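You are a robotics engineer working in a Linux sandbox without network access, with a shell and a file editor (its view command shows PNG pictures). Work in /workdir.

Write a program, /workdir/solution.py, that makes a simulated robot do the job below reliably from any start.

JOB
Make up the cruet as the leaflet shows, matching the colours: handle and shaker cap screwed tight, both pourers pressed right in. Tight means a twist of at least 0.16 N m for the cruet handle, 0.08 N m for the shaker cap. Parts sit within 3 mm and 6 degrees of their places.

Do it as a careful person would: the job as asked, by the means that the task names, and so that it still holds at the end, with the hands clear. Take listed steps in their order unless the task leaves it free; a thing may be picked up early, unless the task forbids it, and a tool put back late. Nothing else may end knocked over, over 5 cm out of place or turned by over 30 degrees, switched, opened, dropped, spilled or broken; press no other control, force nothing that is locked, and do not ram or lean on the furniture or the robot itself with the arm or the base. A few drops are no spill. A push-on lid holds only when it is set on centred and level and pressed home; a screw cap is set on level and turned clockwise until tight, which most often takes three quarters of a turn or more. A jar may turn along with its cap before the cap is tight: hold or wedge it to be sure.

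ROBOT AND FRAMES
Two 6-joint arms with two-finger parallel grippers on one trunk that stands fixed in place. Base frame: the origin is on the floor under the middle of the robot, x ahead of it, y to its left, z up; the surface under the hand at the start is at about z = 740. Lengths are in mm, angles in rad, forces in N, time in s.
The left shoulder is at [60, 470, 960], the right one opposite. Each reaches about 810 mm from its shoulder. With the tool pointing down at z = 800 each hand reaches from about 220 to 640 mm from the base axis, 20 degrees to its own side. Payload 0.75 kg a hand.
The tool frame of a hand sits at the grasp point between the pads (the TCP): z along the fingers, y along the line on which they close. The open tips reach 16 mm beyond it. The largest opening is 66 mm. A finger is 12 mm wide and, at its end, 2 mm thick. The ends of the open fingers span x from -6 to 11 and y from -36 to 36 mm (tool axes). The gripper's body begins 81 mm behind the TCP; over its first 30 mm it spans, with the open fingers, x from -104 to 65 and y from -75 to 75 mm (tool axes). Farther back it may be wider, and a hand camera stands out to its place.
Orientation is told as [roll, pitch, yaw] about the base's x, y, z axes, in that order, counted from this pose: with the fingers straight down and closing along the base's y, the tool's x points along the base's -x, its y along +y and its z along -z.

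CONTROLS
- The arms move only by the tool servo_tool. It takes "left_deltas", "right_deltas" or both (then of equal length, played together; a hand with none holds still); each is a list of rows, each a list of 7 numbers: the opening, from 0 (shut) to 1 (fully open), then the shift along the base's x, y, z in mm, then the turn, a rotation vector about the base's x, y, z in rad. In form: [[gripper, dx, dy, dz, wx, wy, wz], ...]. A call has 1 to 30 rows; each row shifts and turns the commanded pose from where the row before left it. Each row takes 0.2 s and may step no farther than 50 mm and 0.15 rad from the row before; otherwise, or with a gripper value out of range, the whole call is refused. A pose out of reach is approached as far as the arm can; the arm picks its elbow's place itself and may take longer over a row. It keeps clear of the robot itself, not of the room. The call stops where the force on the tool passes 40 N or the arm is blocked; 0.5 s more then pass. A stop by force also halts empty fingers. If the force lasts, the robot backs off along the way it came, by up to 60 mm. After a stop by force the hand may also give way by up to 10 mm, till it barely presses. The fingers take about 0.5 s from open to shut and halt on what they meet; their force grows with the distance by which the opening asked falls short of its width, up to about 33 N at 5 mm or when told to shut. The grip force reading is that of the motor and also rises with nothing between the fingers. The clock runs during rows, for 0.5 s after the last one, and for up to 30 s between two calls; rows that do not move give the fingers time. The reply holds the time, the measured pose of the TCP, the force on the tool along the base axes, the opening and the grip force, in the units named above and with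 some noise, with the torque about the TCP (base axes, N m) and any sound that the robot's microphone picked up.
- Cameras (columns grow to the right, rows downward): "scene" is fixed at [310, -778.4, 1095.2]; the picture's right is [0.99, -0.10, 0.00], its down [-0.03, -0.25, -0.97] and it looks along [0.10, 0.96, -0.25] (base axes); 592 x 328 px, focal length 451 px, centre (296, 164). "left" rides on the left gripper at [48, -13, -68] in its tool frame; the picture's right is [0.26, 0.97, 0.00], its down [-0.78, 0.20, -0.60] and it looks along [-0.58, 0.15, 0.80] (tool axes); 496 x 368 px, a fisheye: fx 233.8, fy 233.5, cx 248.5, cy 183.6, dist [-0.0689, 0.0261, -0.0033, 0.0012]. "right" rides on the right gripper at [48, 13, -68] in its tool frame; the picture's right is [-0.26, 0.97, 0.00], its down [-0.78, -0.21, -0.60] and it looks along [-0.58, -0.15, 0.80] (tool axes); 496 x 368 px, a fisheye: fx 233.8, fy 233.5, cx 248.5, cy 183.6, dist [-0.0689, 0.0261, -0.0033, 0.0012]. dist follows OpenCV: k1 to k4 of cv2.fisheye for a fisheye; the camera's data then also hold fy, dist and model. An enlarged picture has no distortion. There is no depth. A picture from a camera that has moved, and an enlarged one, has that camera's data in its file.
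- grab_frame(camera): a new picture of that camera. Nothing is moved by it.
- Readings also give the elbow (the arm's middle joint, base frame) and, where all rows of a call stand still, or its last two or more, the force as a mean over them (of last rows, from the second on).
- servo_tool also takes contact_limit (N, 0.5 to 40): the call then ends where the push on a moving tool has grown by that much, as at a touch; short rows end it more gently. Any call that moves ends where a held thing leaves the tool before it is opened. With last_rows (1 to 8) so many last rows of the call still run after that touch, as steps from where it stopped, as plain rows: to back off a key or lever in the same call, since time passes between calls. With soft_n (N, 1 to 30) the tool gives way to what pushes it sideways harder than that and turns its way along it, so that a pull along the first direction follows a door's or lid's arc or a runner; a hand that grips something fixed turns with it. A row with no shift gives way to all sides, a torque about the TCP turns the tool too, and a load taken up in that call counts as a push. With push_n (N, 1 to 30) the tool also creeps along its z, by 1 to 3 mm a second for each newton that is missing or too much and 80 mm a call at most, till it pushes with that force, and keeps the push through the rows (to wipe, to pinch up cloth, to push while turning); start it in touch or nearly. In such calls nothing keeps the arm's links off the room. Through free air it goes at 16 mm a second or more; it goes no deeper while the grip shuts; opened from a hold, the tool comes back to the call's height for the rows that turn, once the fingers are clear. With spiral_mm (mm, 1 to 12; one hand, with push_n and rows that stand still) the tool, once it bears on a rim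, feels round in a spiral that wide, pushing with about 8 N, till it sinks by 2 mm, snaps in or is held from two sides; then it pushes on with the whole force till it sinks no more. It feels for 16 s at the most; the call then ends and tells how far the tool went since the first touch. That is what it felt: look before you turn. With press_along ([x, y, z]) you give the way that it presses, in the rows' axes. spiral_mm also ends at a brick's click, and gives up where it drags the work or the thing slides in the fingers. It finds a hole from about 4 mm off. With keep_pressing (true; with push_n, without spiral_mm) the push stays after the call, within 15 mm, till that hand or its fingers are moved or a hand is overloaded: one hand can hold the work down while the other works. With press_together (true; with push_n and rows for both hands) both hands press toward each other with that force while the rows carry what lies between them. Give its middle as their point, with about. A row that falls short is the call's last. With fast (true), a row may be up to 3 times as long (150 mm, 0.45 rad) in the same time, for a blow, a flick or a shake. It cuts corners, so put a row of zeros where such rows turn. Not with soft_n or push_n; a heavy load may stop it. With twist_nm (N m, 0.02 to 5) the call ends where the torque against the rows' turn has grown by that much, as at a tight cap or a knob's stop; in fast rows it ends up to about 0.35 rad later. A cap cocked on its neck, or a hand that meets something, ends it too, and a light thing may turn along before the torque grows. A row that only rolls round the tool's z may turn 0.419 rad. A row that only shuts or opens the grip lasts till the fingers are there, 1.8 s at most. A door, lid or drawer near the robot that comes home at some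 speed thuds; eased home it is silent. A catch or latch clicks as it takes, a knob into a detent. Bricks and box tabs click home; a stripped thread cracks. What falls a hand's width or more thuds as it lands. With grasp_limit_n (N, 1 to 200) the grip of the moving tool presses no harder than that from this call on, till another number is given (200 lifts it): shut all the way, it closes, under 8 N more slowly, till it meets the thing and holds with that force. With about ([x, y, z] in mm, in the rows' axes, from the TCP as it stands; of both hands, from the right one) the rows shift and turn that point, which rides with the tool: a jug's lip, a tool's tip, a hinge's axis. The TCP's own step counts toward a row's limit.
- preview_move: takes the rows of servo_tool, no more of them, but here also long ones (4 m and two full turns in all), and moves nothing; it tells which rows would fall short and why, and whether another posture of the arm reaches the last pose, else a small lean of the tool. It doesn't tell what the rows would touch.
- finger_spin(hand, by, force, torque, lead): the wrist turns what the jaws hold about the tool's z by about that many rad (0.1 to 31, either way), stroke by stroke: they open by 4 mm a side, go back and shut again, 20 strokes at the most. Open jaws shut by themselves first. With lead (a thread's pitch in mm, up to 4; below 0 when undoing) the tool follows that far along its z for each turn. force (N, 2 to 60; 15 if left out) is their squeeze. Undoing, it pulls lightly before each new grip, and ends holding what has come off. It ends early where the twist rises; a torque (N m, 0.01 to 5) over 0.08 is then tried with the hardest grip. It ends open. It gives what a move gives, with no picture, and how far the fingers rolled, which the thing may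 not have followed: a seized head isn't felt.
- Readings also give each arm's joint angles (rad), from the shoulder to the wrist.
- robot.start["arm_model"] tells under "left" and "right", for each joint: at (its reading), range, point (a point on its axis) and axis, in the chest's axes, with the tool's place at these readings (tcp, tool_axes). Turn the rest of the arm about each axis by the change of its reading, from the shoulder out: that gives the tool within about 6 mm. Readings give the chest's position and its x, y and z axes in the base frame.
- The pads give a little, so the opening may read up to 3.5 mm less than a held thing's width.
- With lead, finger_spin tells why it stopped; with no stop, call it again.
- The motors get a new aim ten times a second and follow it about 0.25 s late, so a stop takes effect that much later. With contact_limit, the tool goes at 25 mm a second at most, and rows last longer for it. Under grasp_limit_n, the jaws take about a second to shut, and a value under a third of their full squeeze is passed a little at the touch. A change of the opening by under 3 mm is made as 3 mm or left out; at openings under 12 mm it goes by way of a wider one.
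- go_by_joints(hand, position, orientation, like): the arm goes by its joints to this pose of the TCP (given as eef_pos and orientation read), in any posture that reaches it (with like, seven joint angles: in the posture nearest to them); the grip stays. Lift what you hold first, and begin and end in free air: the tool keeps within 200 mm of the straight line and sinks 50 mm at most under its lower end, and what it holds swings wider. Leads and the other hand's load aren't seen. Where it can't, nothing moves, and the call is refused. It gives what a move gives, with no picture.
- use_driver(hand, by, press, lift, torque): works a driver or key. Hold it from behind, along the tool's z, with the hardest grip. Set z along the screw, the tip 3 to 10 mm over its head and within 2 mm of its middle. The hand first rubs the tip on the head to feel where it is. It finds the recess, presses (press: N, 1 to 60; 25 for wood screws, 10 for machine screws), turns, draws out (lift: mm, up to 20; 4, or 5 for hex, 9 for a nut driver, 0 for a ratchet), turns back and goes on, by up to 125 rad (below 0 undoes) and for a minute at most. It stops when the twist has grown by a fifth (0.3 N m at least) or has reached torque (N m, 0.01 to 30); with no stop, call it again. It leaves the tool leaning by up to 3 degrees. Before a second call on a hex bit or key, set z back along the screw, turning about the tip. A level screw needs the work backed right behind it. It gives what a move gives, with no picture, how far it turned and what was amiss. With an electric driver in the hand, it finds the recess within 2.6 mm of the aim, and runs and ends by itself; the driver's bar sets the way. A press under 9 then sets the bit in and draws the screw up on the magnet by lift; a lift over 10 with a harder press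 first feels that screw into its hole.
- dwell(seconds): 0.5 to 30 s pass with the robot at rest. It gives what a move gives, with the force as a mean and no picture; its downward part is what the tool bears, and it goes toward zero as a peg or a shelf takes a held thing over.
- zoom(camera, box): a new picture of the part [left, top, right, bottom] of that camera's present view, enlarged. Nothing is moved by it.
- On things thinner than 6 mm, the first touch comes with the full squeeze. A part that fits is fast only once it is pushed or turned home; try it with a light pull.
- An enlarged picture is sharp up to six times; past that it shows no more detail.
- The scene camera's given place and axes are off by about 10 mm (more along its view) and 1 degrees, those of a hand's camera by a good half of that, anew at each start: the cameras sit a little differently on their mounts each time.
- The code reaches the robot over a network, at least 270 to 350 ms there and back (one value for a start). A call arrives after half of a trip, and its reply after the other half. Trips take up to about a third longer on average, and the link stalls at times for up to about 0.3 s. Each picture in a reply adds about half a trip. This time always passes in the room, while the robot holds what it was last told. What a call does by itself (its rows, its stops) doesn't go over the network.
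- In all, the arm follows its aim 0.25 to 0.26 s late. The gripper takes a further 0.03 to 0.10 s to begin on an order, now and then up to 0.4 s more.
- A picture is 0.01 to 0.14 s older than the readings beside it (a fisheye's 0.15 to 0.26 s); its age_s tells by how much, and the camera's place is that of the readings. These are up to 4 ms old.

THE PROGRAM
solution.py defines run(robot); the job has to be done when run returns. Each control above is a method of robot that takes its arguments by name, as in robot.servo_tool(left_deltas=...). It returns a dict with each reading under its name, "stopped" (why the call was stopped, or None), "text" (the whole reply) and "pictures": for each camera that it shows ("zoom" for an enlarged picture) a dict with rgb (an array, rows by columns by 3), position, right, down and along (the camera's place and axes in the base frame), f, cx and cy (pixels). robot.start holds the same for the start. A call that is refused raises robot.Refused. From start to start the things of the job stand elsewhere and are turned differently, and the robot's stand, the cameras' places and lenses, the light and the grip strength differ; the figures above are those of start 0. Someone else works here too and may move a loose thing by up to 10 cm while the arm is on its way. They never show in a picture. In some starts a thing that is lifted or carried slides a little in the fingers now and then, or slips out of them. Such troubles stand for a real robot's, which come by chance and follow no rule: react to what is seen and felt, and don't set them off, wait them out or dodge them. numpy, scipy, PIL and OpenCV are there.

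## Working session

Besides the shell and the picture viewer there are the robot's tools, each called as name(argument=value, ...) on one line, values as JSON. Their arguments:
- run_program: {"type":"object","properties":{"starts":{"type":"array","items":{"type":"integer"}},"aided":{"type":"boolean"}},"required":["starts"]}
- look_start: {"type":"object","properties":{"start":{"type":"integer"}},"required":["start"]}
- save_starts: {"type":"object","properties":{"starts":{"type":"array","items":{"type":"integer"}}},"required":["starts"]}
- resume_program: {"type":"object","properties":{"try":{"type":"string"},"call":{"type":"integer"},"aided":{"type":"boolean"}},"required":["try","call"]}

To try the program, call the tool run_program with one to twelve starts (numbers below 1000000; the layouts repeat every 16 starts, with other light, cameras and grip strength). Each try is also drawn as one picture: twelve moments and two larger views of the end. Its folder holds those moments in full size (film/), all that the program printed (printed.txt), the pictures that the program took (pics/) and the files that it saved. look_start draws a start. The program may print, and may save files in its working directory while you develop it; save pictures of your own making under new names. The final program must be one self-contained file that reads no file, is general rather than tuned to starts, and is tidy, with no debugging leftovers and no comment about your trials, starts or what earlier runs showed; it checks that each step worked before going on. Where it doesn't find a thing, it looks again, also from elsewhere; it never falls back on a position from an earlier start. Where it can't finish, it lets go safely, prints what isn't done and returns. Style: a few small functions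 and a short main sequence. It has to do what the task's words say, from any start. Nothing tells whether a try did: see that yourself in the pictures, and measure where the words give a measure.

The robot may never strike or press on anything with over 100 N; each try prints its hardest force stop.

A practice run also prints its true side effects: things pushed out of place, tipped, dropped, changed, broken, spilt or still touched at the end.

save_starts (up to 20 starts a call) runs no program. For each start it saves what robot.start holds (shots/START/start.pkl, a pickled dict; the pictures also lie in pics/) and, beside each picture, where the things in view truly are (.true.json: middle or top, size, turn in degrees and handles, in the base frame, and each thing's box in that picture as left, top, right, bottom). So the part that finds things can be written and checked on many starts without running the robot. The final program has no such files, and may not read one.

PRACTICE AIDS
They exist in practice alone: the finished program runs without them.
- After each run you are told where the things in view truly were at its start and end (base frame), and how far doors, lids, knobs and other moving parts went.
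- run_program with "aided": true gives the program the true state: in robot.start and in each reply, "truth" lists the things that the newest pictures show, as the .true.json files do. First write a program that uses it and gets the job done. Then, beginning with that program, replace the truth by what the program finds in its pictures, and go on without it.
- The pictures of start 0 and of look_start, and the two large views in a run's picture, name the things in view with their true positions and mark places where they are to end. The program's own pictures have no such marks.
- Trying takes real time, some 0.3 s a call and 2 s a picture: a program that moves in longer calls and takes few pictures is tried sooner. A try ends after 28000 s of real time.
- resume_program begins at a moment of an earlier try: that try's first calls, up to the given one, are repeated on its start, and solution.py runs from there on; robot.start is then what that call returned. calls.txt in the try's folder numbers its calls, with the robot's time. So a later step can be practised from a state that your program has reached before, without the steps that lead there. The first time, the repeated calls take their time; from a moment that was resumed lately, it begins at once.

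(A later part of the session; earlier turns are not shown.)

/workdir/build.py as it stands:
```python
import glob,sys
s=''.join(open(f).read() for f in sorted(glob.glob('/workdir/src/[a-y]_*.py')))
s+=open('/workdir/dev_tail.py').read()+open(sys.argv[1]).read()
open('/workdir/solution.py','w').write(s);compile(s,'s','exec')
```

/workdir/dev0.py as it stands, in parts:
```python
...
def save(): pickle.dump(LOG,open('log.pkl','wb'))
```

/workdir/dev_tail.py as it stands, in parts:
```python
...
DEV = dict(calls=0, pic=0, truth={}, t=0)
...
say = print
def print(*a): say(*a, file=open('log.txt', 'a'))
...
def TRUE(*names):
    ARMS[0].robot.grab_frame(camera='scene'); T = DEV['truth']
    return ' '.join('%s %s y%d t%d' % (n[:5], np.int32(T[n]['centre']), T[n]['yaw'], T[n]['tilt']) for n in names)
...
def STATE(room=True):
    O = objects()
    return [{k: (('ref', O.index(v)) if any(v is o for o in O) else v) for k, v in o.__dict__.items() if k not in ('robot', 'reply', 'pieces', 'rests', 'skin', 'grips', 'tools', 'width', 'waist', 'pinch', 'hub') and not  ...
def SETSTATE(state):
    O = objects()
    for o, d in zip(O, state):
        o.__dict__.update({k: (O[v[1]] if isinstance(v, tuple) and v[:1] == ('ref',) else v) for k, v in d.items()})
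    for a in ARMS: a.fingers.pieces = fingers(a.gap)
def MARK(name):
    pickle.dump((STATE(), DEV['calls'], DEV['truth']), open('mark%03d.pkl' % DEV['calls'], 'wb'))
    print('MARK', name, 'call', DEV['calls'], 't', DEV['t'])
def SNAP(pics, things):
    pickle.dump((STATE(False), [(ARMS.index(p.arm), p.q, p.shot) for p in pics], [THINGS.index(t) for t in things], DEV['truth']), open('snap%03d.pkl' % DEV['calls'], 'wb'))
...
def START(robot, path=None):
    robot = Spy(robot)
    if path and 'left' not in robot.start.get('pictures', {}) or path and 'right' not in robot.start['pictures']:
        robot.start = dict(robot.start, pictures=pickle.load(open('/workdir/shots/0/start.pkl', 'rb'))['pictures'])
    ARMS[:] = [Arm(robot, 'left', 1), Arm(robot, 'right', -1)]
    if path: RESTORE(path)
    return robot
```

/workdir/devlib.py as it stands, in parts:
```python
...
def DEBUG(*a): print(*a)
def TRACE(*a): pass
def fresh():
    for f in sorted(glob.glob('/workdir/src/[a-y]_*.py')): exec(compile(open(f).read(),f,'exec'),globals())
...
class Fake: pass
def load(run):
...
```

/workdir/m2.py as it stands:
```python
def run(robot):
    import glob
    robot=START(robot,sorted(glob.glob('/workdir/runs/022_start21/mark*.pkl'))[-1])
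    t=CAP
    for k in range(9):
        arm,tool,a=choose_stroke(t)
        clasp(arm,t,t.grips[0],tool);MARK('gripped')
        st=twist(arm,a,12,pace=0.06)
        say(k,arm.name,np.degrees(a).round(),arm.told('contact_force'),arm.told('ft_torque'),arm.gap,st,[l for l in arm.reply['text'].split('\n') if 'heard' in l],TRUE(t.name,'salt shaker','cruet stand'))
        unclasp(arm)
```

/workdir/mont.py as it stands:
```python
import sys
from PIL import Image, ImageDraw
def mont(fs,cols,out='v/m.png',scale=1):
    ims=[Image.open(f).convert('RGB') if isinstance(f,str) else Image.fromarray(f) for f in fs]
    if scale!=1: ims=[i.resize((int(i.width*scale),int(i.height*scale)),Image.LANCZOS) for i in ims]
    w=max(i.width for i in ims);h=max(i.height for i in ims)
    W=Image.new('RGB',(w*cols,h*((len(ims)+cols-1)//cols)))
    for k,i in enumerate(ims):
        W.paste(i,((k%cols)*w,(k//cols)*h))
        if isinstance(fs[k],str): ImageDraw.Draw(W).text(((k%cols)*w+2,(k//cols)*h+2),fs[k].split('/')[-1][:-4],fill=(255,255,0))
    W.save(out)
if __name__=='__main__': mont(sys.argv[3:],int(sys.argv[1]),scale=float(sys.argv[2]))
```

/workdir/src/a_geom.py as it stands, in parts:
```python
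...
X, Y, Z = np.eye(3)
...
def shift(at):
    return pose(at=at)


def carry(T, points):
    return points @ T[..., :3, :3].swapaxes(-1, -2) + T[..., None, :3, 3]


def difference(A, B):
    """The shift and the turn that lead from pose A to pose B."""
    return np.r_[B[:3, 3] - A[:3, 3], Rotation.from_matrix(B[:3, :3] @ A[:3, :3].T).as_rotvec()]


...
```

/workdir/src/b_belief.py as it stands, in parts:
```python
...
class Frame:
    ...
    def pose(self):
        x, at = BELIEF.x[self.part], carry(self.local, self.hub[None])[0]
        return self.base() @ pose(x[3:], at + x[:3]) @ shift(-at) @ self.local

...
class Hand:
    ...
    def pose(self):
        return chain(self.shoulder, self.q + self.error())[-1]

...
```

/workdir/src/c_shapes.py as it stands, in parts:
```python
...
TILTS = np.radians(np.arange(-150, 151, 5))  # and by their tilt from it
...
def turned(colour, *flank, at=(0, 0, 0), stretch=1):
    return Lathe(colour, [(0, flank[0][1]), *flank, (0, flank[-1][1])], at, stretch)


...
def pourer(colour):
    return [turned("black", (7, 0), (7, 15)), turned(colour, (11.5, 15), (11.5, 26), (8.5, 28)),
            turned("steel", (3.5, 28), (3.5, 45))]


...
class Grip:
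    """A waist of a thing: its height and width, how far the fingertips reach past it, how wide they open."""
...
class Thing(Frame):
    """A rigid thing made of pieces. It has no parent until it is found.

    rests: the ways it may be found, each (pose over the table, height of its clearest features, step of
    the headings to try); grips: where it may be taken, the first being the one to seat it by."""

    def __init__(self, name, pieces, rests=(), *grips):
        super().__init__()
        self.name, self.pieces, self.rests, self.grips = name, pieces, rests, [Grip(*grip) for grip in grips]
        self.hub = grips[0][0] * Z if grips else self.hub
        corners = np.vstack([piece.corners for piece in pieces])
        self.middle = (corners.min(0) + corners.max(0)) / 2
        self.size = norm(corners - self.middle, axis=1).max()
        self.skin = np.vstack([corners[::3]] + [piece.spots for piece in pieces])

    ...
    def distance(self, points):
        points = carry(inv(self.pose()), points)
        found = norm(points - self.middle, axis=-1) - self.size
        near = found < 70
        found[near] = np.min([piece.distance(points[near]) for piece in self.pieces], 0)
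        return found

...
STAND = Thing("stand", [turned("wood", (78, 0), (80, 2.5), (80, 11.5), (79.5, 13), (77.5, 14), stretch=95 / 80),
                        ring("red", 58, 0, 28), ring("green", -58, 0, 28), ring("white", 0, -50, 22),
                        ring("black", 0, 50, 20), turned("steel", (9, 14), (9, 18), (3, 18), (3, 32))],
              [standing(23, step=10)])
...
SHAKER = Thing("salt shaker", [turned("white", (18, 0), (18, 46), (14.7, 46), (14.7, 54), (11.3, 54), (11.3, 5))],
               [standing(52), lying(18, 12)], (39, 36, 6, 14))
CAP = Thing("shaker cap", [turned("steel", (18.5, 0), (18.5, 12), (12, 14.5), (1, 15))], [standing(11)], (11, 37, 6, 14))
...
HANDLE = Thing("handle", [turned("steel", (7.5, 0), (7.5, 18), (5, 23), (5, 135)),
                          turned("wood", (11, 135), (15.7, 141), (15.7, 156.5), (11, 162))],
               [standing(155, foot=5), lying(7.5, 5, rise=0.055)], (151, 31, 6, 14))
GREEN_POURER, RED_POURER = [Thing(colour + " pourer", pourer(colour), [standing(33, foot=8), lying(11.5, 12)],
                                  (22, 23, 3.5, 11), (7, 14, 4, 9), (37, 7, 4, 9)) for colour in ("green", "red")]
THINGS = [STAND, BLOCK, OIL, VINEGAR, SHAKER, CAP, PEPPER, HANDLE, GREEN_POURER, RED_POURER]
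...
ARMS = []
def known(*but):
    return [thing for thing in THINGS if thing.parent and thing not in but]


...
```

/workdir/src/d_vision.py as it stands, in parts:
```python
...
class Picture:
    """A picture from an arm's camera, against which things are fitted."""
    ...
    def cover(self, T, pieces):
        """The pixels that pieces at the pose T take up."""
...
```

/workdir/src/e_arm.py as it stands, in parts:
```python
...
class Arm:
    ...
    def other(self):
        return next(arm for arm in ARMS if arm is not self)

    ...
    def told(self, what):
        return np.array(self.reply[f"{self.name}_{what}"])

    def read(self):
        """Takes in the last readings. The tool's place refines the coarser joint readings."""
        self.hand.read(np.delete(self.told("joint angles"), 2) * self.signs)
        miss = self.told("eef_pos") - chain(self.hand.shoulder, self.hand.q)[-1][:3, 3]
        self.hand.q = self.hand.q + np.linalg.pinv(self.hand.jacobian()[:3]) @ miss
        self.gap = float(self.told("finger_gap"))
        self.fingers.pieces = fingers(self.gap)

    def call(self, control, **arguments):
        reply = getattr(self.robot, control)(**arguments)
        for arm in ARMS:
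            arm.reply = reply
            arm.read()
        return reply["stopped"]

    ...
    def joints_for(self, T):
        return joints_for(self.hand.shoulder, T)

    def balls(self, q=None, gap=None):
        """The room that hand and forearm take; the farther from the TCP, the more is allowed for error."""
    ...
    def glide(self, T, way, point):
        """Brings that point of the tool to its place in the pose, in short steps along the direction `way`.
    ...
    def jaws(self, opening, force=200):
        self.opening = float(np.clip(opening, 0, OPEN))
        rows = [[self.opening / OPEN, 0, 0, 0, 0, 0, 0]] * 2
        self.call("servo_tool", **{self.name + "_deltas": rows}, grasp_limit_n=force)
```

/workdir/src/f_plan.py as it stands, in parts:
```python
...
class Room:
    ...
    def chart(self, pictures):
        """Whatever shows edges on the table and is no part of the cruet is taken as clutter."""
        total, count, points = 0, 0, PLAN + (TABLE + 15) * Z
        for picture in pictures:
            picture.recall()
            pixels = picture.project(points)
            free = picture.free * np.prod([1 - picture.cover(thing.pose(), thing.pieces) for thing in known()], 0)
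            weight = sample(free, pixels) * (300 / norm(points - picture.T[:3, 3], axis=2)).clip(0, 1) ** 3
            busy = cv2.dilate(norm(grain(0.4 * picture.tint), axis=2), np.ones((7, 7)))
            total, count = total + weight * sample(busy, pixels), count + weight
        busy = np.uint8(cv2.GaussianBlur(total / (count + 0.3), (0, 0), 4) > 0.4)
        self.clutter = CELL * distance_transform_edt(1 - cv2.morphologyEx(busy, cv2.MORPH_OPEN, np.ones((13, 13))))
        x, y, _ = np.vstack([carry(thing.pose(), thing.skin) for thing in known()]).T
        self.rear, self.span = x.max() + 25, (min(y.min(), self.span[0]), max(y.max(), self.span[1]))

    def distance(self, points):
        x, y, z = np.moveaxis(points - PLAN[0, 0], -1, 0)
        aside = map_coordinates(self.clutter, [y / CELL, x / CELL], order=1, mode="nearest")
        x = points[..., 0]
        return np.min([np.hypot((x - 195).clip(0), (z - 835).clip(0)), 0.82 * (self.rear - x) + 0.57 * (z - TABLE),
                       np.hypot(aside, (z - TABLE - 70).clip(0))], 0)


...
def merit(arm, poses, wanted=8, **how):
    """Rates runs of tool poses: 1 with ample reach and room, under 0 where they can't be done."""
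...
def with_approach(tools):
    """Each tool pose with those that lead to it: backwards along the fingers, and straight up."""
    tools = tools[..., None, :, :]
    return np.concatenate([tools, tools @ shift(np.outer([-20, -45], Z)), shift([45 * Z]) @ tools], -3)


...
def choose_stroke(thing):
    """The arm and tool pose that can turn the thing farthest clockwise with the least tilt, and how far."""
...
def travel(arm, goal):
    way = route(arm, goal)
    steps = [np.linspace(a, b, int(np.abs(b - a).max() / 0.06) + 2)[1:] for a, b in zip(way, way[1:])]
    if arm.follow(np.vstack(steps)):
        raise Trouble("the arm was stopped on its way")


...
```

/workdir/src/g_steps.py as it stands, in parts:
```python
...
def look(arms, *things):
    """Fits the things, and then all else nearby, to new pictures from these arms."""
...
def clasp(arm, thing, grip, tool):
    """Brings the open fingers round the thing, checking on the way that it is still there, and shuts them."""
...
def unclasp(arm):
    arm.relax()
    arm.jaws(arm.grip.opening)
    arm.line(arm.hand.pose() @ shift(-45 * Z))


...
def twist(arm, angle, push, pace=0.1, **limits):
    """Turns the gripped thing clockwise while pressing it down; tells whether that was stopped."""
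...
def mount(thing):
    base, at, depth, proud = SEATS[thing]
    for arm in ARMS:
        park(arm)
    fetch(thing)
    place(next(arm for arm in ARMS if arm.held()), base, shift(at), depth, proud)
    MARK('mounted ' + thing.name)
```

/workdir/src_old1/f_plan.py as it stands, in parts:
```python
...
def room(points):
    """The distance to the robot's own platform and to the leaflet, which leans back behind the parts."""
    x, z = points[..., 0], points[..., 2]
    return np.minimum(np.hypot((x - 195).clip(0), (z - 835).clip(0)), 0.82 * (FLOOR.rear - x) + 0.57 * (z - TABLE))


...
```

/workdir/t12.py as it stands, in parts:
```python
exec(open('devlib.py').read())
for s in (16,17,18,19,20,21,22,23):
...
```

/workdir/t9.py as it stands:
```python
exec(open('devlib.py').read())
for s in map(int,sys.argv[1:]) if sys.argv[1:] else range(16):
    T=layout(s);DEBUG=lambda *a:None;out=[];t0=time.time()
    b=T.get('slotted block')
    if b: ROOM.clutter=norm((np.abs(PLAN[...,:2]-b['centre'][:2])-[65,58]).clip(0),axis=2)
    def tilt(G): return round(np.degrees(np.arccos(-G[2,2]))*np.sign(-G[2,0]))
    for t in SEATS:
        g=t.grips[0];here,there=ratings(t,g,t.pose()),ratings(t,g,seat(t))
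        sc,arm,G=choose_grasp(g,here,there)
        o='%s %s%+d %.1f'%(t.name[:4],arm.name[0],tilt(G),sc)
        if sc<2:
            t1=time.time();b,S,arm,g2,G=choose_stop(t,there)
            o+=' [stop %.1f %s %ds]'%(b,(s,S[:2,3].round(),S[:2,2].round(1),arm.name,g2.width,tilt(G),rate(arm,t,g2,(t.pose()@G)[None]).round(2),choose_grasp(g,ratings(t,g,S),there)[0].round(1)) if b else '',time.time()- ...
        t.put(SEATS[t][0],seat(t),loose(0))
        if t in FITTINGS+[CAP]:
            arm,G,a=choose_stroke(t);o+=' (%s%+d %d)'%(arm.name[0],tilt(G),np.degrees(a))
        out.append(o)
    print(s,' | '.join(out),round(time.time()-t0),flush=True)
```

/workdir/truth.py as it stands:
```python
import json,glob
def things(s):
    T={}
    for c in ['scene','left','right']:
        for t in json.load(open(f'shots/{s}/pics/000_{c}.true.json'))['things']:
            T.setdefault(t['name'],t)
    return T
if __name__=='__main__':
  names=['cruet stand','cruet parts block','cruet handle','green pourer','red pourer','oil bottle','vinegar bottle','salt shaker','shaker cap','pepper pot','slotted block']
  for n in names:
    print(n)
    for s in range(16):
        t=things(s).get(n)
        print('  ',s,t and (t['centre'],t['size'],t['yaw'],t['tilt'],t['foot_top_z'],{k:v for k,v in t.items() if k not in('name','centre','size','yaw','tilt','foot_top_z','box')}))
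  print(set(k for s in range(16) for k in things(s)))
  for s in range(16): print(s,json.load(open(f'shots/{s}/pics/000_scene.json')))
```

resume_program(try="022_start21", call=572, aided=true)

```text
start 21: the program crashed; ended at 1111 s after 33 calls; force stops 0; side effects: cr salt cap is still touched; picture: runs/023_start21/film.png
truly, at the start (base frame, mm): cruet stand middle [398.0, 75.0, 756.0], turned -90.0 degrees; oil bottle middle [553.0, 236.0, 793.0], turned -75.0 degrees; vinegar bottle middle [259.0, -110.0, 793.0], turned 12.0 degrees; salt shaker middle [444.0, 262.0, 767.0], turned -128.0 degrees; pepper pot middle [398.0, -200.0, 769.0], turned -91.0 degrees; cruet handle middle [561.0, 85.0, 826.0], turned 87.0 degrees; green pourer middle [564.0, 144.0, 779.0], turned -93.0 degrees; red pourer middle [499.0, -102.0, 751.0], turned -110.0 degrees; shaker cap middle [339.0, 243.0, 747.0], turned 79.0 degrees; burner bar middle [533.0, -208.0, 775.0], turned -90.0 degrees; burner bar middle [533.0, -242.0, 775.0], turned -90.0 degrees; cruet parts block middle [561.0, 85.0, 751.0], turned -93.0 degrees; slotted block middle [533.0, -242.0, 751.0], turned -90.0 degrees; burner bar middle [533.0, -276.0, 775.0], turned -90.0 degrees; cruet leaflet middle [729.0, 75.0, 873.0], turned -96.0 degrees; thumb nut middle [648.0, -225.0, 747.0], turned 90.0 degrees
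truly, at the end (base frame, mm): cruet stand middle [398.0, 76.0, 756.0], turned -89.0 degrees; oil bottle middle [397.0, 134.0, 807.0], turned -161.0 degrees; vinegar bottle middle [399.0, 18.0, 807.0], turned -76.0 degrees; salt shaker middle [348.0, 76.0, 781.0], turned 76.0 degrees; pepper pot middle [449.0, 77.0, 783.0], turned 61.0 degrees; cruet handle middle [398.0, 76.0, 839.0], turned 18.0 degrees; green pourer middle [397.0, 134.0, 877.0], turned 177.0 degrees; red pourer middle [399.0, 18.0, 876.0], turned -94.0 degrees; shaker cap middle [348.0, 76.0, 810.0], turned -25.0 degrees; cruet parts block middle [557.0, 87.0, 751.0], turned -93.0 degrees; burner bar middle [533.0, -208.0, 775.0], turned -90.0 degrees; burner bar middle [533.0, -242.0, 775.0], turned -90.0 degrees; slotted block middle [533.0, -242.0, 751.0], turned -90.0 degrees; cruet leaflet middle [729.0, 75.0, 873.0], turned -96.0 degrees; burner bar middle [533.0, -276.0, 775.0], turned -90.0 degrees; burner frame middle [555.0, -450.0, 794.0], turned -90.0 degrees
0 left 80.0 [ 3.9 -7.3  7.2] [0.02 0.07 0.09] 35.7 None [] shake [346  76 810] y-21 t1 salt  [347  76 781] y76 t1 cruet [398  76 756] y-90 t0
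Traceback (most recent call last):
  File "solution.py", line 1345, in run
    clasp(arm,t,t.grips[0],tool);MARK('gripped')
    ~~~~~^^^^^^^^^^^^^^^^^^^^^^^
  File "solution.py", line 1156, in clasp
    raise Trouble(f"missed the {thing.name}")
<run_path>.Trouble: missed the shaker cap
```

```bash
cd /workdir; cat runs/023_start21/log.txt | cut -c1-150; tail -18 runs/023_start21/trace.txt | cut -c1-120; python3 mont.py 2 0.7 runs/023_start21/look5{7,9}*.jpg;  ls runs/023_start21/look*
```

```text
  stroke left -15.0 60 80
  route 3748
  look 576 shaker 0.88
  look 578 shaker 0.78
  # at shaker  err [-0.8 -1.6  0.5] tilt 0.6 0 true 349 75 811 yaw 60
  gap 35.7 30.3 [-1.   0.9  3.7]
MARK gripped call 585 t 1078.4
  stroke left -20.0 70 100
  look 594 shaker 0.82
  look 596 shaker 0.72
  # at shaker  err [-1.1 -1.7  1.4] tilt 0.7 0 true 348 76 810 yaw -21
  gap 0.0 23.6 [-3.6 -1.3 15.2]
578     glide 21.9 inf [-0.2 -0.1 -0.1 -2.4 -0.8 -5.6] [ 0.9 -1.6  3.2]
579     glide 16.1 15.9 [-0.   0.9  0.2 -1.1  0.2 -5.3] [ 0.  -1.8  2.7]
580     glide 10.8 10.5 [ 0.1 -0.4 -0.  -3.8  0.5 -5.7] [-0.6 -2.1  2.7]
581     glide 7.4 6.9 [ 0.8  0.2  0.2 -4.   0.3 -2.8] [ 0.5 -1.5  2.4]
582     glide 5.2 4.4 [ 0.2  0.3  0.1 -4.   1.9 -1.7] [ 0.1 -1.7  2.6]
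583     glide 4.7 2.4 [-0.3  0.8  0.1 -0.5  3.6 -0.7] [-0.5 -0.3  4.6]
584     glide 0.4 0.4 [ 1.1 -0.2  0.2 -5.9 -0.  -0.4] [-0.3 -2.4  3.1]
596     glide 22.8 inf [2.3 1.2 0.9 4.5 2.4 6. ] [-0.1  0.2  2.3]
597     glide 16.6 16.8 [-0.7  0.3 -0.1 -0.1  9.8  6.3] [ 1.2 -2.1  2. ]
598     glide 11.9 11.1 [-0.5  0.6  0.1  1.7  9.5  5.4] [ 0.1 -1.2  2. ]
599     glide 8.2 7.1 [-1.3  0.5 -0.2  3.   9.2 -0.9] [ 0.6 -1.7  2.6]
600     glide 6.2 4.4 [-0.7  0.7  0.   5.8 10.  -3.2] [-1.2  2.5  5.3]
601     glide 6.3 2.3 [-0.7  0.6  0.   4.9  9.9 -3.6] [ 0.1 -1.8  4.9]
602     glide 6.3 0.2 [-1.1  1.4  0.1  9.2 11.4 -2.2] [ 0.3 -2.2  6.2]
603     glide 5.9 -1.9 [-1.9  1.2 -0.1  8.3 14.7  0.1] [ 0.  -2.   7.3]
604     glide 5.8 -3.9 [-1.7  0.8 -0.2  5.4 15.2  0.8] [ 0.  -3.7 11. ]
runs/023_start21/look576_0.jpg
runs/023_start21/look578_0.jpg
runs/023_start21/look594_0.jpg
runs/023_start21/look596_0.jpg
```

View /workdir/v/m.png

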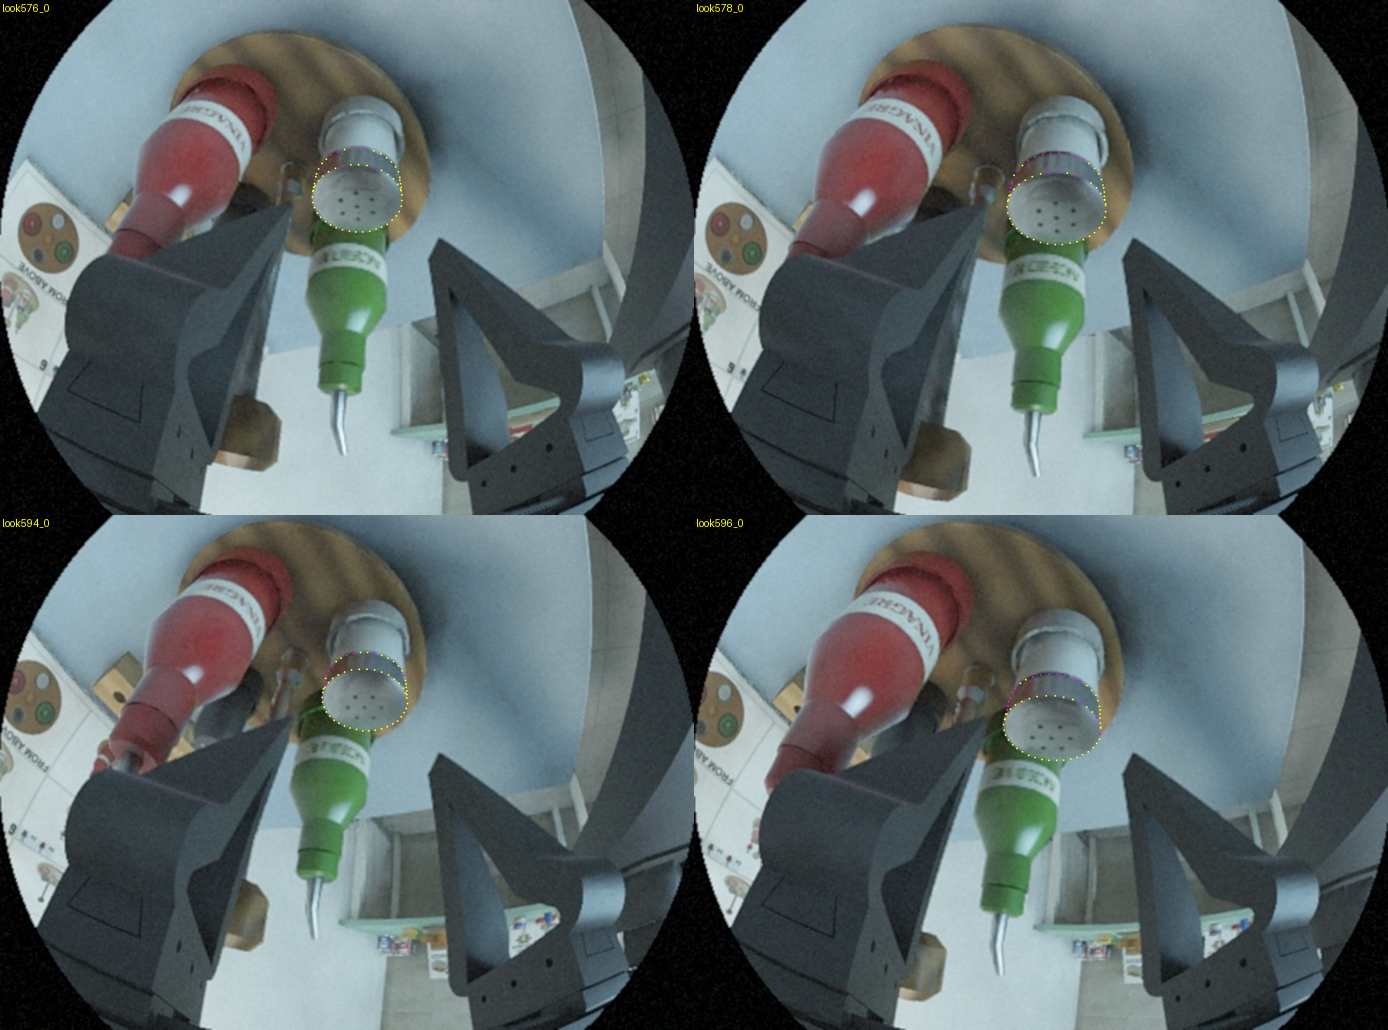

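```bash
cd /workdir; cat >> devlib.py <<'E'
def dev():
    fresh();exec(open('/workdir/dev_tail.py').read(),globals());globals()['print']=say
    globals().update(DEBUG=lambda *a:None,TRACE=lambda *a:None,SNAP=lambda *a:None)
    r=Fake();r.start=pickle.load(open('/workdir/shots/0/start.pkl','rb'));ARMS[:]=[Arm(r,'left',1),Arm(r,'right',-1)]
def snap(path):
    state,shots,things,DEV['truth']=pickle.load(open(path,'rb'));SETSTATE(state)
    return [Picture(ARMS[k],shot) for k,q,shot in shots],[THINGS[k] for k in things]
E
cat > t13.py <<'E'
exec(open('devlib.py').read());dev()
pics,th=snap('runs/023_start21/snap596.pkl');arm=ARMS[0]
g=CAP.grips[0];T=CAP.pose()@g.tools[list(np.degrees(TILTS).round()).index(-20),7]@shift(-6*Z)
B=arm.balls(arm.joints_for(T),g.opening)
for t in known(CAP):
    d=t.distance(B.centres)-B.radii;k=d.argmin();print(t.name,d[k].round(1),carry(inv(T),B.centres[k:k+1]).round(),B.radii[k].round(1))
for t in (GREEN_POURER,RED_POURER):
    tip=carry(t.pose(),62*Z[None]);print(t.name,'tip in tool',carry(inv(T),tip).round(),B.distance(tip))
print('knob',carry(inv(T),carry(HANDLE.pose(),np.array([[0,0,162],[0,0,150]]))).round())
E
python3 t13.py; python3 - <<'E'
from PIL import Image
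import glob
f=sorted(glob.glob('/workdir/runs/023_start21/film/*'))[-1]
im=Image.open('/workdir/runs/023_start21/film.png');print(im.size,Image.open(f).size)
w,h=im.size;im.crop((0,int(h*.6),w,h)).save('/workdir/v/m.png')
E
```

```text
stand 32.4 [[-17. -48. -69.]] 17.2
parts block 110.8 [[ -0. -27.  15.]] 1.2
oil bottle 45.2 [[ 10.  33. -10.]] 5.9
vinegar bottle 13.8 [[  4. -40. -36.]] 10.9
salt shaker 12.0 [[ 7. 27. 15.]] 1.2
pepper pot 49.1 [[  7. -27.  15.]] 1.2
handle 11.3 [[-17. -48. -69.]] 17.2
green pourer 38.6 [[-10.  39. -36.]] 10.9
red pourer 9.0 [[-17. -48. -69.]] 17.2
green pourer tip in tool [[-104.   -2.  -48.]] [47.55948322]
red pourer tip in tool [[-19. -76. -80.]] [3.05860371]
knob [[-64. -40. -71.]
 [-60. -40. -60.]]
(1280, 1000) (640, 400)
```

View /workdir/v/m.png

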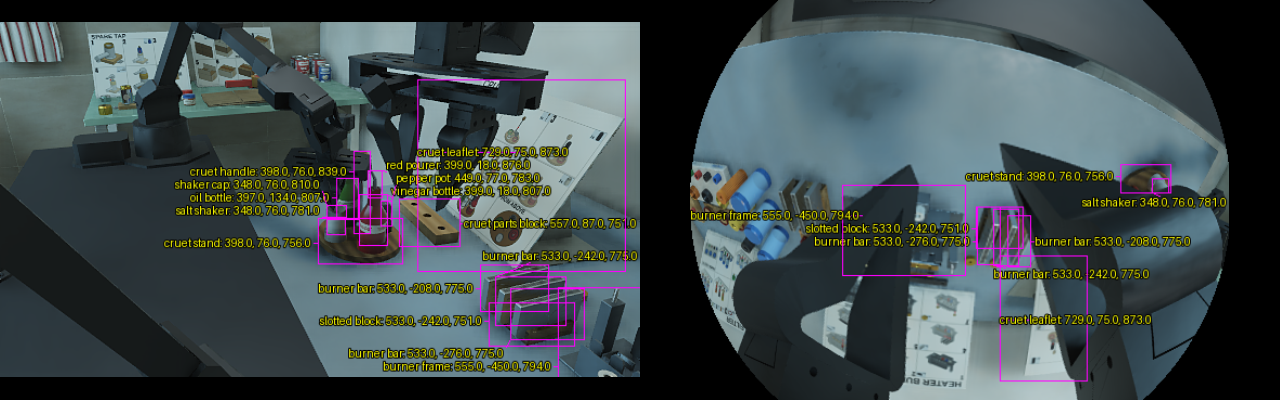

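```bash
cd /workdir; python3 - <<'E'
def sub(f,a,b,n=1):
    s=open(f).read(); assert s.count(a)==n,(f,a,s.count(a)); open(f,'w').write(s.replace(a,b))
f='src/c_shapes.py'
sub(f,'''turned("steel", (3.5, 28), (3.5, 45))]''','''turned("steel", (3.5, 28), (3.5, 45)), turned(None, (3.5, 45), (11, 60), (10, 63))]''')
sub(f,'''    """A rigid thing made of pieces. It has no parent until it is found.
''','''    """A rigid thing made of pieces; one with no colour only takes up room. It has no parent until it is found.
''')
sub(f,'''        self.name, self.pieces, self.rests, self.grips = name, pieces, rests, [Grip(*grip) for grip in grips]
''','''        self.name, self.rests, self.grips = name, rests, [Grip(*grip) for grip in grips]
        self.bulk, self.pieces = pieces, [piece for piece in pieces if piece.colour]
''')
sub(f,"np.min([piece.distance(points[near]) for piece in self.pieces], 0)","np.min([piece.distance(points[near]) for piece in self.bulk], 0)")
sub('dev_tail.py',"'pieces', 'rests'","'pieces', 'bulk', 'rests'")
sub('src/f_plan.py',"picture.cover(thing.pose(), thing.pieces)","picture.cover(thing.pose(), thing.bulk)")
open('m2.py','w').write('''def run(robot):
    robot=START(robot,'/workdir/runs/021_start21/mark030.pkl')
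    mount(SHAKER);mount(CAP);t=CAP
    for k in range(4):
        arm,tool,a=choose_stroke(t)
        clasp(arm,t,t.grips[0],tool);MARK('gripped')
        for j in range(3):
            st=twist(arm,a/3,5,pace=0.1)
            say(k,np.degrees(a).round(),arm.told('contact_force'),arm.told('ft_torque')[2],st,TRUE(t.name,'salt shaker'))
        unclasp(arm)
    arm,tool,a=choose_stroke(t)
    clasp(arm,t,t.grips[0],tool);MARK('gripped')
    for F in (0,5,10,15,20,25,30,35):
        M=[]
        for j in range(8):
            twist(arm,0.07,F);M.append([arm.told('contact_force')[2],arm.told('ft_torque')[2]])
        say(F,np.mean(M[2:],0).round(2),TRUE(t.name,'salt shaker'))
    unclasp(arm)
''')
E
python3 build.py m2.py; ls runs/021_start21/mark* | head -2;  timeout 550 python3 t9.py 1 3 8 9 12 15| cut -c1-400
```

```text
runs/021_start21/mark030.pkl
runs/021_start21/mark064.pkl
1 hand l-20 3.0 (l+0 270) | pepp r-35 2.7 | oil  l+0 3.2 | vine r+5 3.1 | gree l-65 2.5 (l+25 160) | red  l-45 2.7 (r+15 119) | salt l-20 3.0 | shak l+15 3.0 (l+25 80) 7
3 hand l+20 3.0 (l+0 270) | pepp r+35 2.8 | oil  l+0 3.2 | vine r+0 3.2 | gree l+150 0.0 [stop 3.0 (3, array([416., 181.]), array([0.5, 0.9]), 'left', 7, 80, array([1.]), np.float64(2.8)) 11s] (l+25 160) | red  r-90 1.9 [stop 2.8 (3, array([ 272., -133.]), array([ 0.5, -0.9]), 'right', 14, -95, array([1.]), np.float64(2.8)) 12s] (r+20 140) | salt l-20 3.0 | shak l+15 3.0 (r-30 100) 30
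8 hand l+40 2.8 (l+25 119) | pepp l+40 2.4 | oil  l+0 3.2 | vine r+10 3.1 | gree l-25 2.7 (l+0 80) | red  r-35 2.4 (r+20 100) | salt l-20 3.0 | shak l+15 3.0 (l+25 80) 6
9 hand r+35 2.8 (r+5 170) | pepp r+30 2.9 | oil  l+0 3.2 | vine r+0 3.2 | gree l+95 2.1 (l+20 140) | red  r+80 2.4 (r+25 160) | salt l-20 3.0 | shak l+15 3.0 (r-30 100) 6
12 hand r-30 2.9 (l+5 170) | pepp l+40 2.6 | oil  l-10 3.1 | vine r-15 3.0 | gree l+100 1.6 [stop 2.7 (12, array([336., 117.]), array([0.5, 0.9]), 'left', 14, 105, array([1.]), np.float64(2.8)) 16s] (l+15 119) | red  r-75 2.4 (l+35 40) | salt l+150 0.0 [stop 4.0 (12, array([ 272., -112.]), array([0., 0.]), 'left', 36, 20, array([1.]), np.float64(2.9)) 8s] | shak r+30 1.8 [stop 3.5 (12, array([ 272
15 hand l+40 2.8 (l+20 130) | pepp r+65 2.3 | oil  l+10 3.1 | vine r+10 3.1 | gree l+65 2.5 (l+20 140) | red  l+150 0.0 [stop 2.3 (15, array([ 304., -165.]), array([ 0.5, -0.9]), 'right', 14, -60, array([0.3]), np.float64(2.8)) 14s] (r+15 80) | salt l-20 3.0 | shak l+15 3.0 (l+25 80) 19
```

resume_program(try="021_start21", call=30, aided=true)

```text
start 21: the program ran to its end; ended at 562 s after 333 calls; force stops 0; side effects: none; picture: runs/024_start21/film.png
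truly, at the start (base frame, mm): cruet stand middle [398.0, 75.0, 756.0], turned -90.0 degrees; oil bottle middle [553.0, 236.0, 793.0], turned -75.0 degrees; vinegar bottle middle [259.0, -110.0, 793.0], turned 12.0 degrees; salt shaker middle [444.0, 262.0, 767.0], turned -128.0 degrees; pepper pot middle [398.0, -200.0, 769.0], turned -91.0 degrees; cruet handle middle [561.0, 85.0, 826.0], turned 87.0 degrees; green pourer middle [564.0, 144.0, 779.0], turned -93.0 degrees; red pourer middle [499.0, -102.0, 751.0], turned -110.0 degrees; shaker cap middle [339.0, 243.0, 747.0], turned 79.0 degrees; burner bar middle [533.0, -208.0, 775.0], turned -90.0 degrees; burner bar middle [533.0, -242.0, 775.0], turned -90.0 degrees; cruet parts block middle [561.0, 85.0, 751.0], turned -93.0 degrees; slotted block middle [533.0, -242.0, 751.0], turned -90.0 degrees; burner bar middle [533.0, -276.0, 775.0], turned -90.0 degrees; cruet leaflet middle [729.0, 75.0, 873.0], turned -96.0 degrees; thumb nut middle [648.0, -225.0, 747.0], turned 90.0 degrees
truly, at the end (base frame, mm): cruet stand middle [396.0, 77.0, 756.0], turned -92.0 degrees; oil bottle middle [553.0, 236.0, 793.0], turned -75.0 degrees; vinegar bottle middle [259.0, -110.0, 793.0], turned 12.0 degrees; salt shaker middle [346.0, 78.0, 781.0], turned 113.0 degrees; pepper pot middle [398.0, -200.0, 769.0], turned -91.0 degrees; cruet handle middle [561.0, 85.0, 826.0], turned 87.0 degrees; green pourer middle [564.0, 144.0, 779.0], turned -93.0 degrees; red pourer middle [499.0, -102.0, 751.0], turned -110.0 degrees; shaker cap middle [346.0, 78.0, 808.0], turned 139.0 degrees; cruet parts block middle [561.0, 85.0, 751.0], turned -93.0 degrees; burner bar middle [533.0, -208.0, 775.0], turned -90.0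 degrees; cruet leaflet middle [729.0, 75.0, 873.0], turned -96.0 degrees; burner bar middle [533.0, -242.0, 775.0], turned -90.0 degrees; slotted block middle [533.0, -242.0, 751.0], turned -90.0 degrees; burner bar middle [533.0, -276.0, 775.0], turned -90.0 degrees; burner frame middle [555.0, -450.0, 794.0], turned -90.0 degrees
0 240.0 [-5.9  6.   6. ] 0.09 None shake [349  75 810] y-90 t1 salt  [348  76 781] y137 t1
0 240.0 [-0.6  1.4  4.8] 0.13 None shake [349  75 810] y-170 t1 salt  [349  76 781] y134 t1
0 240.0 [ 3.7 -4.6  4. ] 0.09 None shake [349  75 809] y109 t0 salt  [349  75 781] y132 t0
1 270.0 [-4.3  6.1  5.5] 0.11 None shake [349  75 809] y19 t0 salt  [349  75 781] y131 t0
1 270.0 [ 1.5 -2.9  4.9] 0.11 None shake [349  74 808] y-71 t0 salt  [349  74 781] y129 t0
1 270.0 [ 5.5 -6.6  0.6] 0.09 None shake [347  75 808] y-161 t1 salt  [347  75 781] y125 t1
2 270.0 [-4.1  7.2  9. ] 0.23 None shake [347  76 808] y109 t1 salt  [347  75 781] y82 t1
2 270.0 [ 3.  -4.6  4.6] 0.18 None shake [347  74 808] y19 t0 salt  [347  74 781] y-8 t0
2 270.0 [-5.8  6.   1.9] 0.1 None shake [347  75 808] y-72 t0 salt  [347  75 781] y-98 t0
3 270.0 [-5.6  5.5  7.1] 0.18 None shake [348  76 808] y-161 t0 salt  [348  76 781] y172 t0
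3 270.0 [-2.   2.2  5.4] 0.18 None shake [349  75 808] y109 t0 salt  [349  75 781] y82 t0
3 270.0 [ 4.1 -7.5  4.9] 0.16 None shake [348  75 808] y19 t0 salt  [348  75 781] y-8 t0
0 [3.83 0.15] shake [347  75 808] y-13 t1 salt  [347  75 781] y-40 t1
5 [6.93 0.19] shake [347  75 808] y-45 t1 salt  [347  75 781] y-72 t1
10 [10.7   0.21] shake [348  76 807] y-77 t0 salt  [348  76 781] y-104 t0
15 [15.28  0.25] shake [349  76 807] y-109 t0 salt  [349  76 781] y-135 t0
20 [14.38  0.21] shake [347  77 807] y-126 t0 salt  [347  77 781] y-153 t0
25 [15.08  0.24] shake [346  77 807] y-158 t0 salt  [346  77 781] y175 t0
30 [18.67  0.29] shake [346  78 807] y171 t0 salt  [346  78 781] y144 t0
35 [20.95  0.3 ] shake [345  79 807] y140 t0 salt  [345  79 781] y113 t0
```

```bash
cd /workdir; grep MARK runs/024_start21/log.txt; cat > m2.py <<'E'
def run(robot):
    import glob
    robot=START(robot,sorted(glob.glob('/workdir/runs/024_start21/mark*.pkl'))[-3])
    arm=[a for a in ARMS if a.gap<40][0];T0=arm.hand.pose();t=CAP
    for k in range(26):
        twist(arm,0.06,15 if k<20 else 25);M=[]
        for j in range(4):
            arm.call('dwell',seconds=0.5);M.append([arm.told('contact_force')[2],arm.told('ft_torque')[2]])
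        TRUE();T=DEV['truth']
        say(k,np.mean(M,0).round(2),np.std(M,0)[1].round(2),(difference(T0,arm.hand.pose())*[1,1,1,57,57,57]).round(1)[2:],arm.gap,'shaker',T['salt shaker']['yaw'],'rel',(T['shaker cap']['yaw']-T['salt shaker']['yaw'])%360)
    unclasp(arm)
E
python3 build.py m2.py
```

```text
MARK down salt shaker call 62 t 114.0
MARK mounted salt shaker call 67 t 119.9
MARK down shaker cap call 102 t 179.9
MARK mounted shaker cap call 107 t 185.8
MARK gripped call 122 t 221.8
MARK gripped call 147 t 265.6
MARK gripped call 172 t 316.1
MARK gripped call 198 t 368.7
MARK gripped call 224 t 420.5
```

resume_program(try="024_start21", call=172, aided=true)

```text
start 21: the program ran to its end; ended at 525 s after 185 calls; force stops 0; side effects: none; picture: runs/025_start21/film.png
truly, at the start (base frame, mm): cruet stand middle [398.0, 75.0, 756.0], turned -90.0 degrees; oil bottle middle [553.0, 236.0, 793.0], turned -75.0 degrees; vinegar bottle middle [259.0, -110.0, 793.0], turned 12.0 degrees; salt shaker middle [444.0, 262.0, 767.0], turned -128.0 degrees; pepper pot middle [398.0, -200.0, 769.0], turned -91.0 degrees; cruet handle middle [561.0, 85.0, 826.0], turned 87.0 degrees; green pourer middle [564.0, 144.0, 779.0], turned -93.0 degrees; red pourer middle [499.0, -102.0, 751.0], turned -110.0 degrees; shaker cap middle [339.0, 243.0, 747.0], turned 79.0 degrees; burner bar middle [533.0, -208.0, 775.0], turned -90.0 degrees; burner bar middle [533.0, -242.0, 775.0], turned -90.0 degrees; cruet parts block middle [561.0, 85.0, 751.0], turned -93.0 degrees; slotted block middle [533.0, -242.0, 751.0], turned -90.0 degrees; burner bar middle [533.0, -276.0, 775.0], turned -90.0 degrees; cruet leaflet middle [729.0, 75.0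, 873.0], turned -96.0 degrees; thumb nut middle [648.0, -225.0, 747.0], turned 90.0 degrees
truly, at the end (base frame, mm): cruet stand middle [396.0, 76.0, 756.0], turned -91.0 degrees; oil bottle middle [553.0, 236.0, 793.0], turned -75.0 degrees; vinegar bottle middle [259.0, -110.0, 793.0], turned 12.0 degrees; salt shaker middle [345.0, 77.0, 781.0], turned 96.0 degrees; pepper pot middle [398.0, -200.0, 769.0], turned -91.0 degrees; cruet handle middle [561.0, 85.0, 826.0], turned 87.0 degrees; green pourer middle [564.0, 144.0, 779.0], turned -93.0 degrees; red pourer middle [499.0, -102.0, 751.0], turned -110.0 degrees; shaker cap middle [345.0, 77.0, 808.0], turned 122.0 degrees; cruet parts block middle [561.0, 85.0, 751.0], turned -93.0 degrees; burner bar middle [533.0, -208.0, 775.0], turned -90.0 degrees; cruet leaflet middle [729.0, 75.0, 873.0], turned -96.0 degrees; burner bar middle [533.0, -242.0, 775.0], turned -90.0 degrees; slotted block middle [533.0, -242.0, 751.0], turned -90.0 degrees; burner bar middle [533.0, -276.0, 775.0], turned -90.0 degrees; burner frame middle [555.0, -450.0, 794.0], turned -90.0 degrees
0 [16.88  0.09] 0.02 [-1.1 -0.2 -0.1 -3.5] 35.9 shaker 124.0 rel 71.0
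1 [17.03  0.08] 0.01 [-1.1 -0.2  0.  -7. ] 35.9 shaker 124.0 rel 67.0
2 [17.58  0.08] 0.02 [ -1.1  -0.1   0.  -10.5] 35.9 shaker 124.0 rel 64.0
3 [17.75  0.1 ] 0.01 [ -1.1  -0.1   0.  -13.8] 35.9 shaker 123.0 rel 61.0
4 [16.23  0.08] 0.02 [ -1.1  -0.    0.1 -17.3] 35.9 shaker 123.0 rel 58.0
5 [17.12  0.08] 0.01 [ -1.3   0.1   0.2 -20.6] 35.9 shaker 123.0 rel 54.0
6 [16.35  0.1 ] 0.02 [ -1.4   0.2   0.3 -23.9] 35.9 shaker 123.0 rel 51.0
7 [15.85  0.09] 0.02 [ -1.4   0.3   0.4 -27.5] 35.9 shaker 122.0 rel 49.0
8 [16.6   0.07] 0.02 [ -1.6   0.2   0.3 -31.1] 35.9 shaker 121.0 rel 46.0
9 [16.18  0.09] 0.01 [ -1.7   0.3   0.3 -34.4] 35.9 shaker 121.0 rel 43.0
10 [17.75  0.11] 0.02 [ -1.8   0.3   0.2 -37.6] 35.9 shaker 119.0 rel 41.0
11 [16.55  0.07] 0.02 [ -1.9   0.    0.3 -41.2] 35.9 shaker 119.0 rel 38.0
12 [16.27  0.08] 0.02 [ -2.    0.1   0.4 -44.6] 35.9 shaker 117.0 rel 36.0
13 [16.55  0.09] 0.01 [ -2.1   0.3   0.4 -48. ] 35.9 shaker 116.0 rel 34.0
14 [17.42  0.12] 0.02 [ -2.    0.3   0.2 -51.1] 35.9 shaker 115.0 rel 32.0
15 [16.22  0.1 ] 0.03 [ -2.1   0.4   0.4 -54.8] 35.9 shaker 114.0 rel 29.0
16 [16.52  0.09] 0.02 [ -2.2   0.5   0.4 -58.4] 35.9 shaker 112.0 rel 28.0
17 [14.77  0.1 ] 0.01 [ -2.3   0.3   0.5 -61.9] 35.9 shaker 109.0 rel 27.0
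18 [15.65  0.12] 0.01 [ -2.3   0.6   0.5 -65. ] 35.9 shaker 106.0 rel 27.0
19 [15.95  0.12] 0.02 [ -2.1   0.6   0.2 -68.4] 35.9 shaker 103.0 rel 27.0
20 [18.48  0.12] 0.03 [ -9.1   0.7   1.  -71.7] 35.9 shaker 101.0 rel 27.0
21 [16.77  0.12] 0.02 [-10.4   0.9   1.3 -75.4] 35.7 shaker 100.0 rel 27.0
22 [16.45  0.11] 0.02 [-11.7   0.8   1.4 -78.7] 35.7 shaker 99.0 rel 27.0
23 [15.48  0.12] 0.02 [-12.7   0.9   1.5 -82.3] 35.3 shaker 99.0 rel 27.0
24 [13.68  0.12] 0.02 [-13.4   1.    1.7 -85.6] 35.1 shaker 98.0 rel 27.0
25 [14.15  0.14] 0.02 [-13.6   1.2   1.7 -88.9] 34.9 shaker 96.0 rel 27.0
```

```bash
cd /workdir; cat > m2.py <<'E'
def run(robot):
    import glob
    robot=START(robot,'/workdir/runs/024_start21/mark172.pkl')
    arm=[a for a in ARMS if a.gap<40][0];T0=arm.hand.pose();t=CAP;o=arm.other()
    g=Grip(30,36,6,10);r=merit(o,with_approach(SHAKER.pose()@g.tools)[...,:3,:,:],gap=46,close=[STAND,CAP],ignore=[SHAKER],wanted=3)
    b=np.unravel_index((r-.01*np.abs(TILTS)[:,None]).argmax(),r.shape);say(r.max(),np.degrees(TILTS[b[0]]),b[1]*10)
    tool=g.tools[b];o.jaws(46);travel(o,o.joints_for(SHAKER.pose()@tool@shift(-45*Z)));look([o],SHAKER)
    T=SHAKER.pose()@tool;o.glide(T,T[:3,2],g.pinch);o.jaws(0);say('gap',o.gap)
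    for k in range(24):
        twist(arm,0.08,3);M=arm.told('ft_torque')[2],o.told('ft_torque')[2]
        TRUE();T=DEV['truth']
        say(k,*M,(difference(T0,arm.hand.pose())*[1,1,1,57,57,57]).round(1)[[2,5]],arm.gap,'shaker',T['salt shaker']['yaw'],'rel',(T['shaker cap']['yaw']-T['salt shaker']['yaw']+180)%360-180)
    arm.jaws(50);o.jaws(46);say(TRUE('shaker cap','salt shaker'))
E
python3 build.py m2.py
```

```text
(no output)
```

resume_program(try="024_start21", call=172, aided=true)

```text
start 21: the program crashed; ended at 318 s after 1 calls; force stops 0; side effects: cr salt cap is still touched; picture: runs/026_start21/film.png
truly, at the start (base frame, mm): cruet stand middle [398.0, 75.0, 756.0], turned -90.0 degrees; oil bottle middle [553.0, 236.0, 793.0], turned -75.0 degrees; vinegar bottle middle [259.0, -110.0, 793.0], turned 12.0 degrees; salt shaker middle [444.0, 262.0, 767.0], turned -128.0 degrees; pepper pot middle [398.0, -200.0, 769.0], turned -91.0 degrees; cruet handle middle [561.0, 85.0, 826.0], turned 87.0 degrees; green pourer middle [564.0, 144.0, 779.0], turned -93.0 degrees; red pourer middle [499.0, -102.0, 751.0], turned -110.0 degrees; shaker cap middle [339.0, 243.0, 747.0], turned 79.0 degrees; burner bar middle [533.0, -208.0, 775.0], turned -90.0 degrees; burner bar middle [533.0, -242.0, 775.0], turned -90.0 degrees; cruet parts block middle [561.0, 85.0, 751.0], turned -93.0 degrees; slotted block middle [533.0, -242.0, 751.0], turned -90.0 degrees; burner bar middle [533.0, -276.0, 775.0], turned -90.0 degrees; cruet leaflet middle [729.0, 75.0, 873.0], turned -96.0 degrees; thumb nut middle [648.0, -225.0, 747.0], turned 90.0 degrees
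truly, at the end (base frame, mm): cruet stand middle [398.0, 75.0, 756.0], turned -90.0 degrees; oil bottle middle [553.0, 236.0, 793.0], turned -75.0 degrees; vinegar bottle middle [259.0, -110.0, 793.0], turned 12.0 degrees; salt shaker middle [348.0, 74.0, 781.0], turned 124.0 degrees; pepper pot middle [398.0, -200.0, 769.0], turned -91.0 degrees; cruet handle middle [561.0, 85.0, 826.0], turned 87.0 degrees; green pourer middle [564.0, 144.0, 779.0], turned -93.0 degrees; red pourer middle [499.0, -102.0, 751.0], turned -110.0 degrees; shaker cap middle [347.0, 75.0, 808.0], turned -162.0 degrees; cruet parts block middle [561.0, 85.0, 751.0], turned -93.0 degrees; burner bar middle [533.0, -208.0, 775.0], turned -90.0 degrees; burner bar middle [533.0, -242.0, 775.0], turned -90.0 degrees; cruet leaflet middle [729.0, 75.0, 873.0], turned -96.0 degrees; slotted block middle [533.0, -242.0, 751.0], turned -90.0 degrees; burner bar middle [533.0, -276.0, 775.0], turned -90.0 degrees; burner frame middle [555.0, -450.0, 794.0], turned -90.0 degrees
0.4683202931604787 -70.0 190
Traceback (most recent call last):
  File "solution.py", line 1346, in run
    tool=g.tools[b];o.jaws(46);travel(o,o.joints_for(SHAKER.pose()@tool@shift(-45*Z)));look([o],SHAKER)
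                               ~~~~~~^^^^^^^^^^^^^^^^^^^^^^^^^^^^^^^^^^^^^^^^^^^^^^^^^
  File "solution.py", line 1027, in travel
    way = route(arm, goal)
  File "solution.py", line 1022, in route
    raise Trouble("no free way for the arm")
<run_path>.Trouble: no free way for the arm
```

```bash
cd /workdir; sed -i 's/travel(o,o.joints_for(SHAKER.pose()@tool@shift(-45\*Z)));/travel(o,o.joints_for(shift([0,-90,20])@SHAKER.pose()@tool@shift(-60*Z)));o.line(SHAKER.pose()@tool@shift(-60*Z));o.line(SHAKER.pose()@tool@shift(-30*Z));/' m2.py; python3 build.py m2.py
```

```text
(no output)
```

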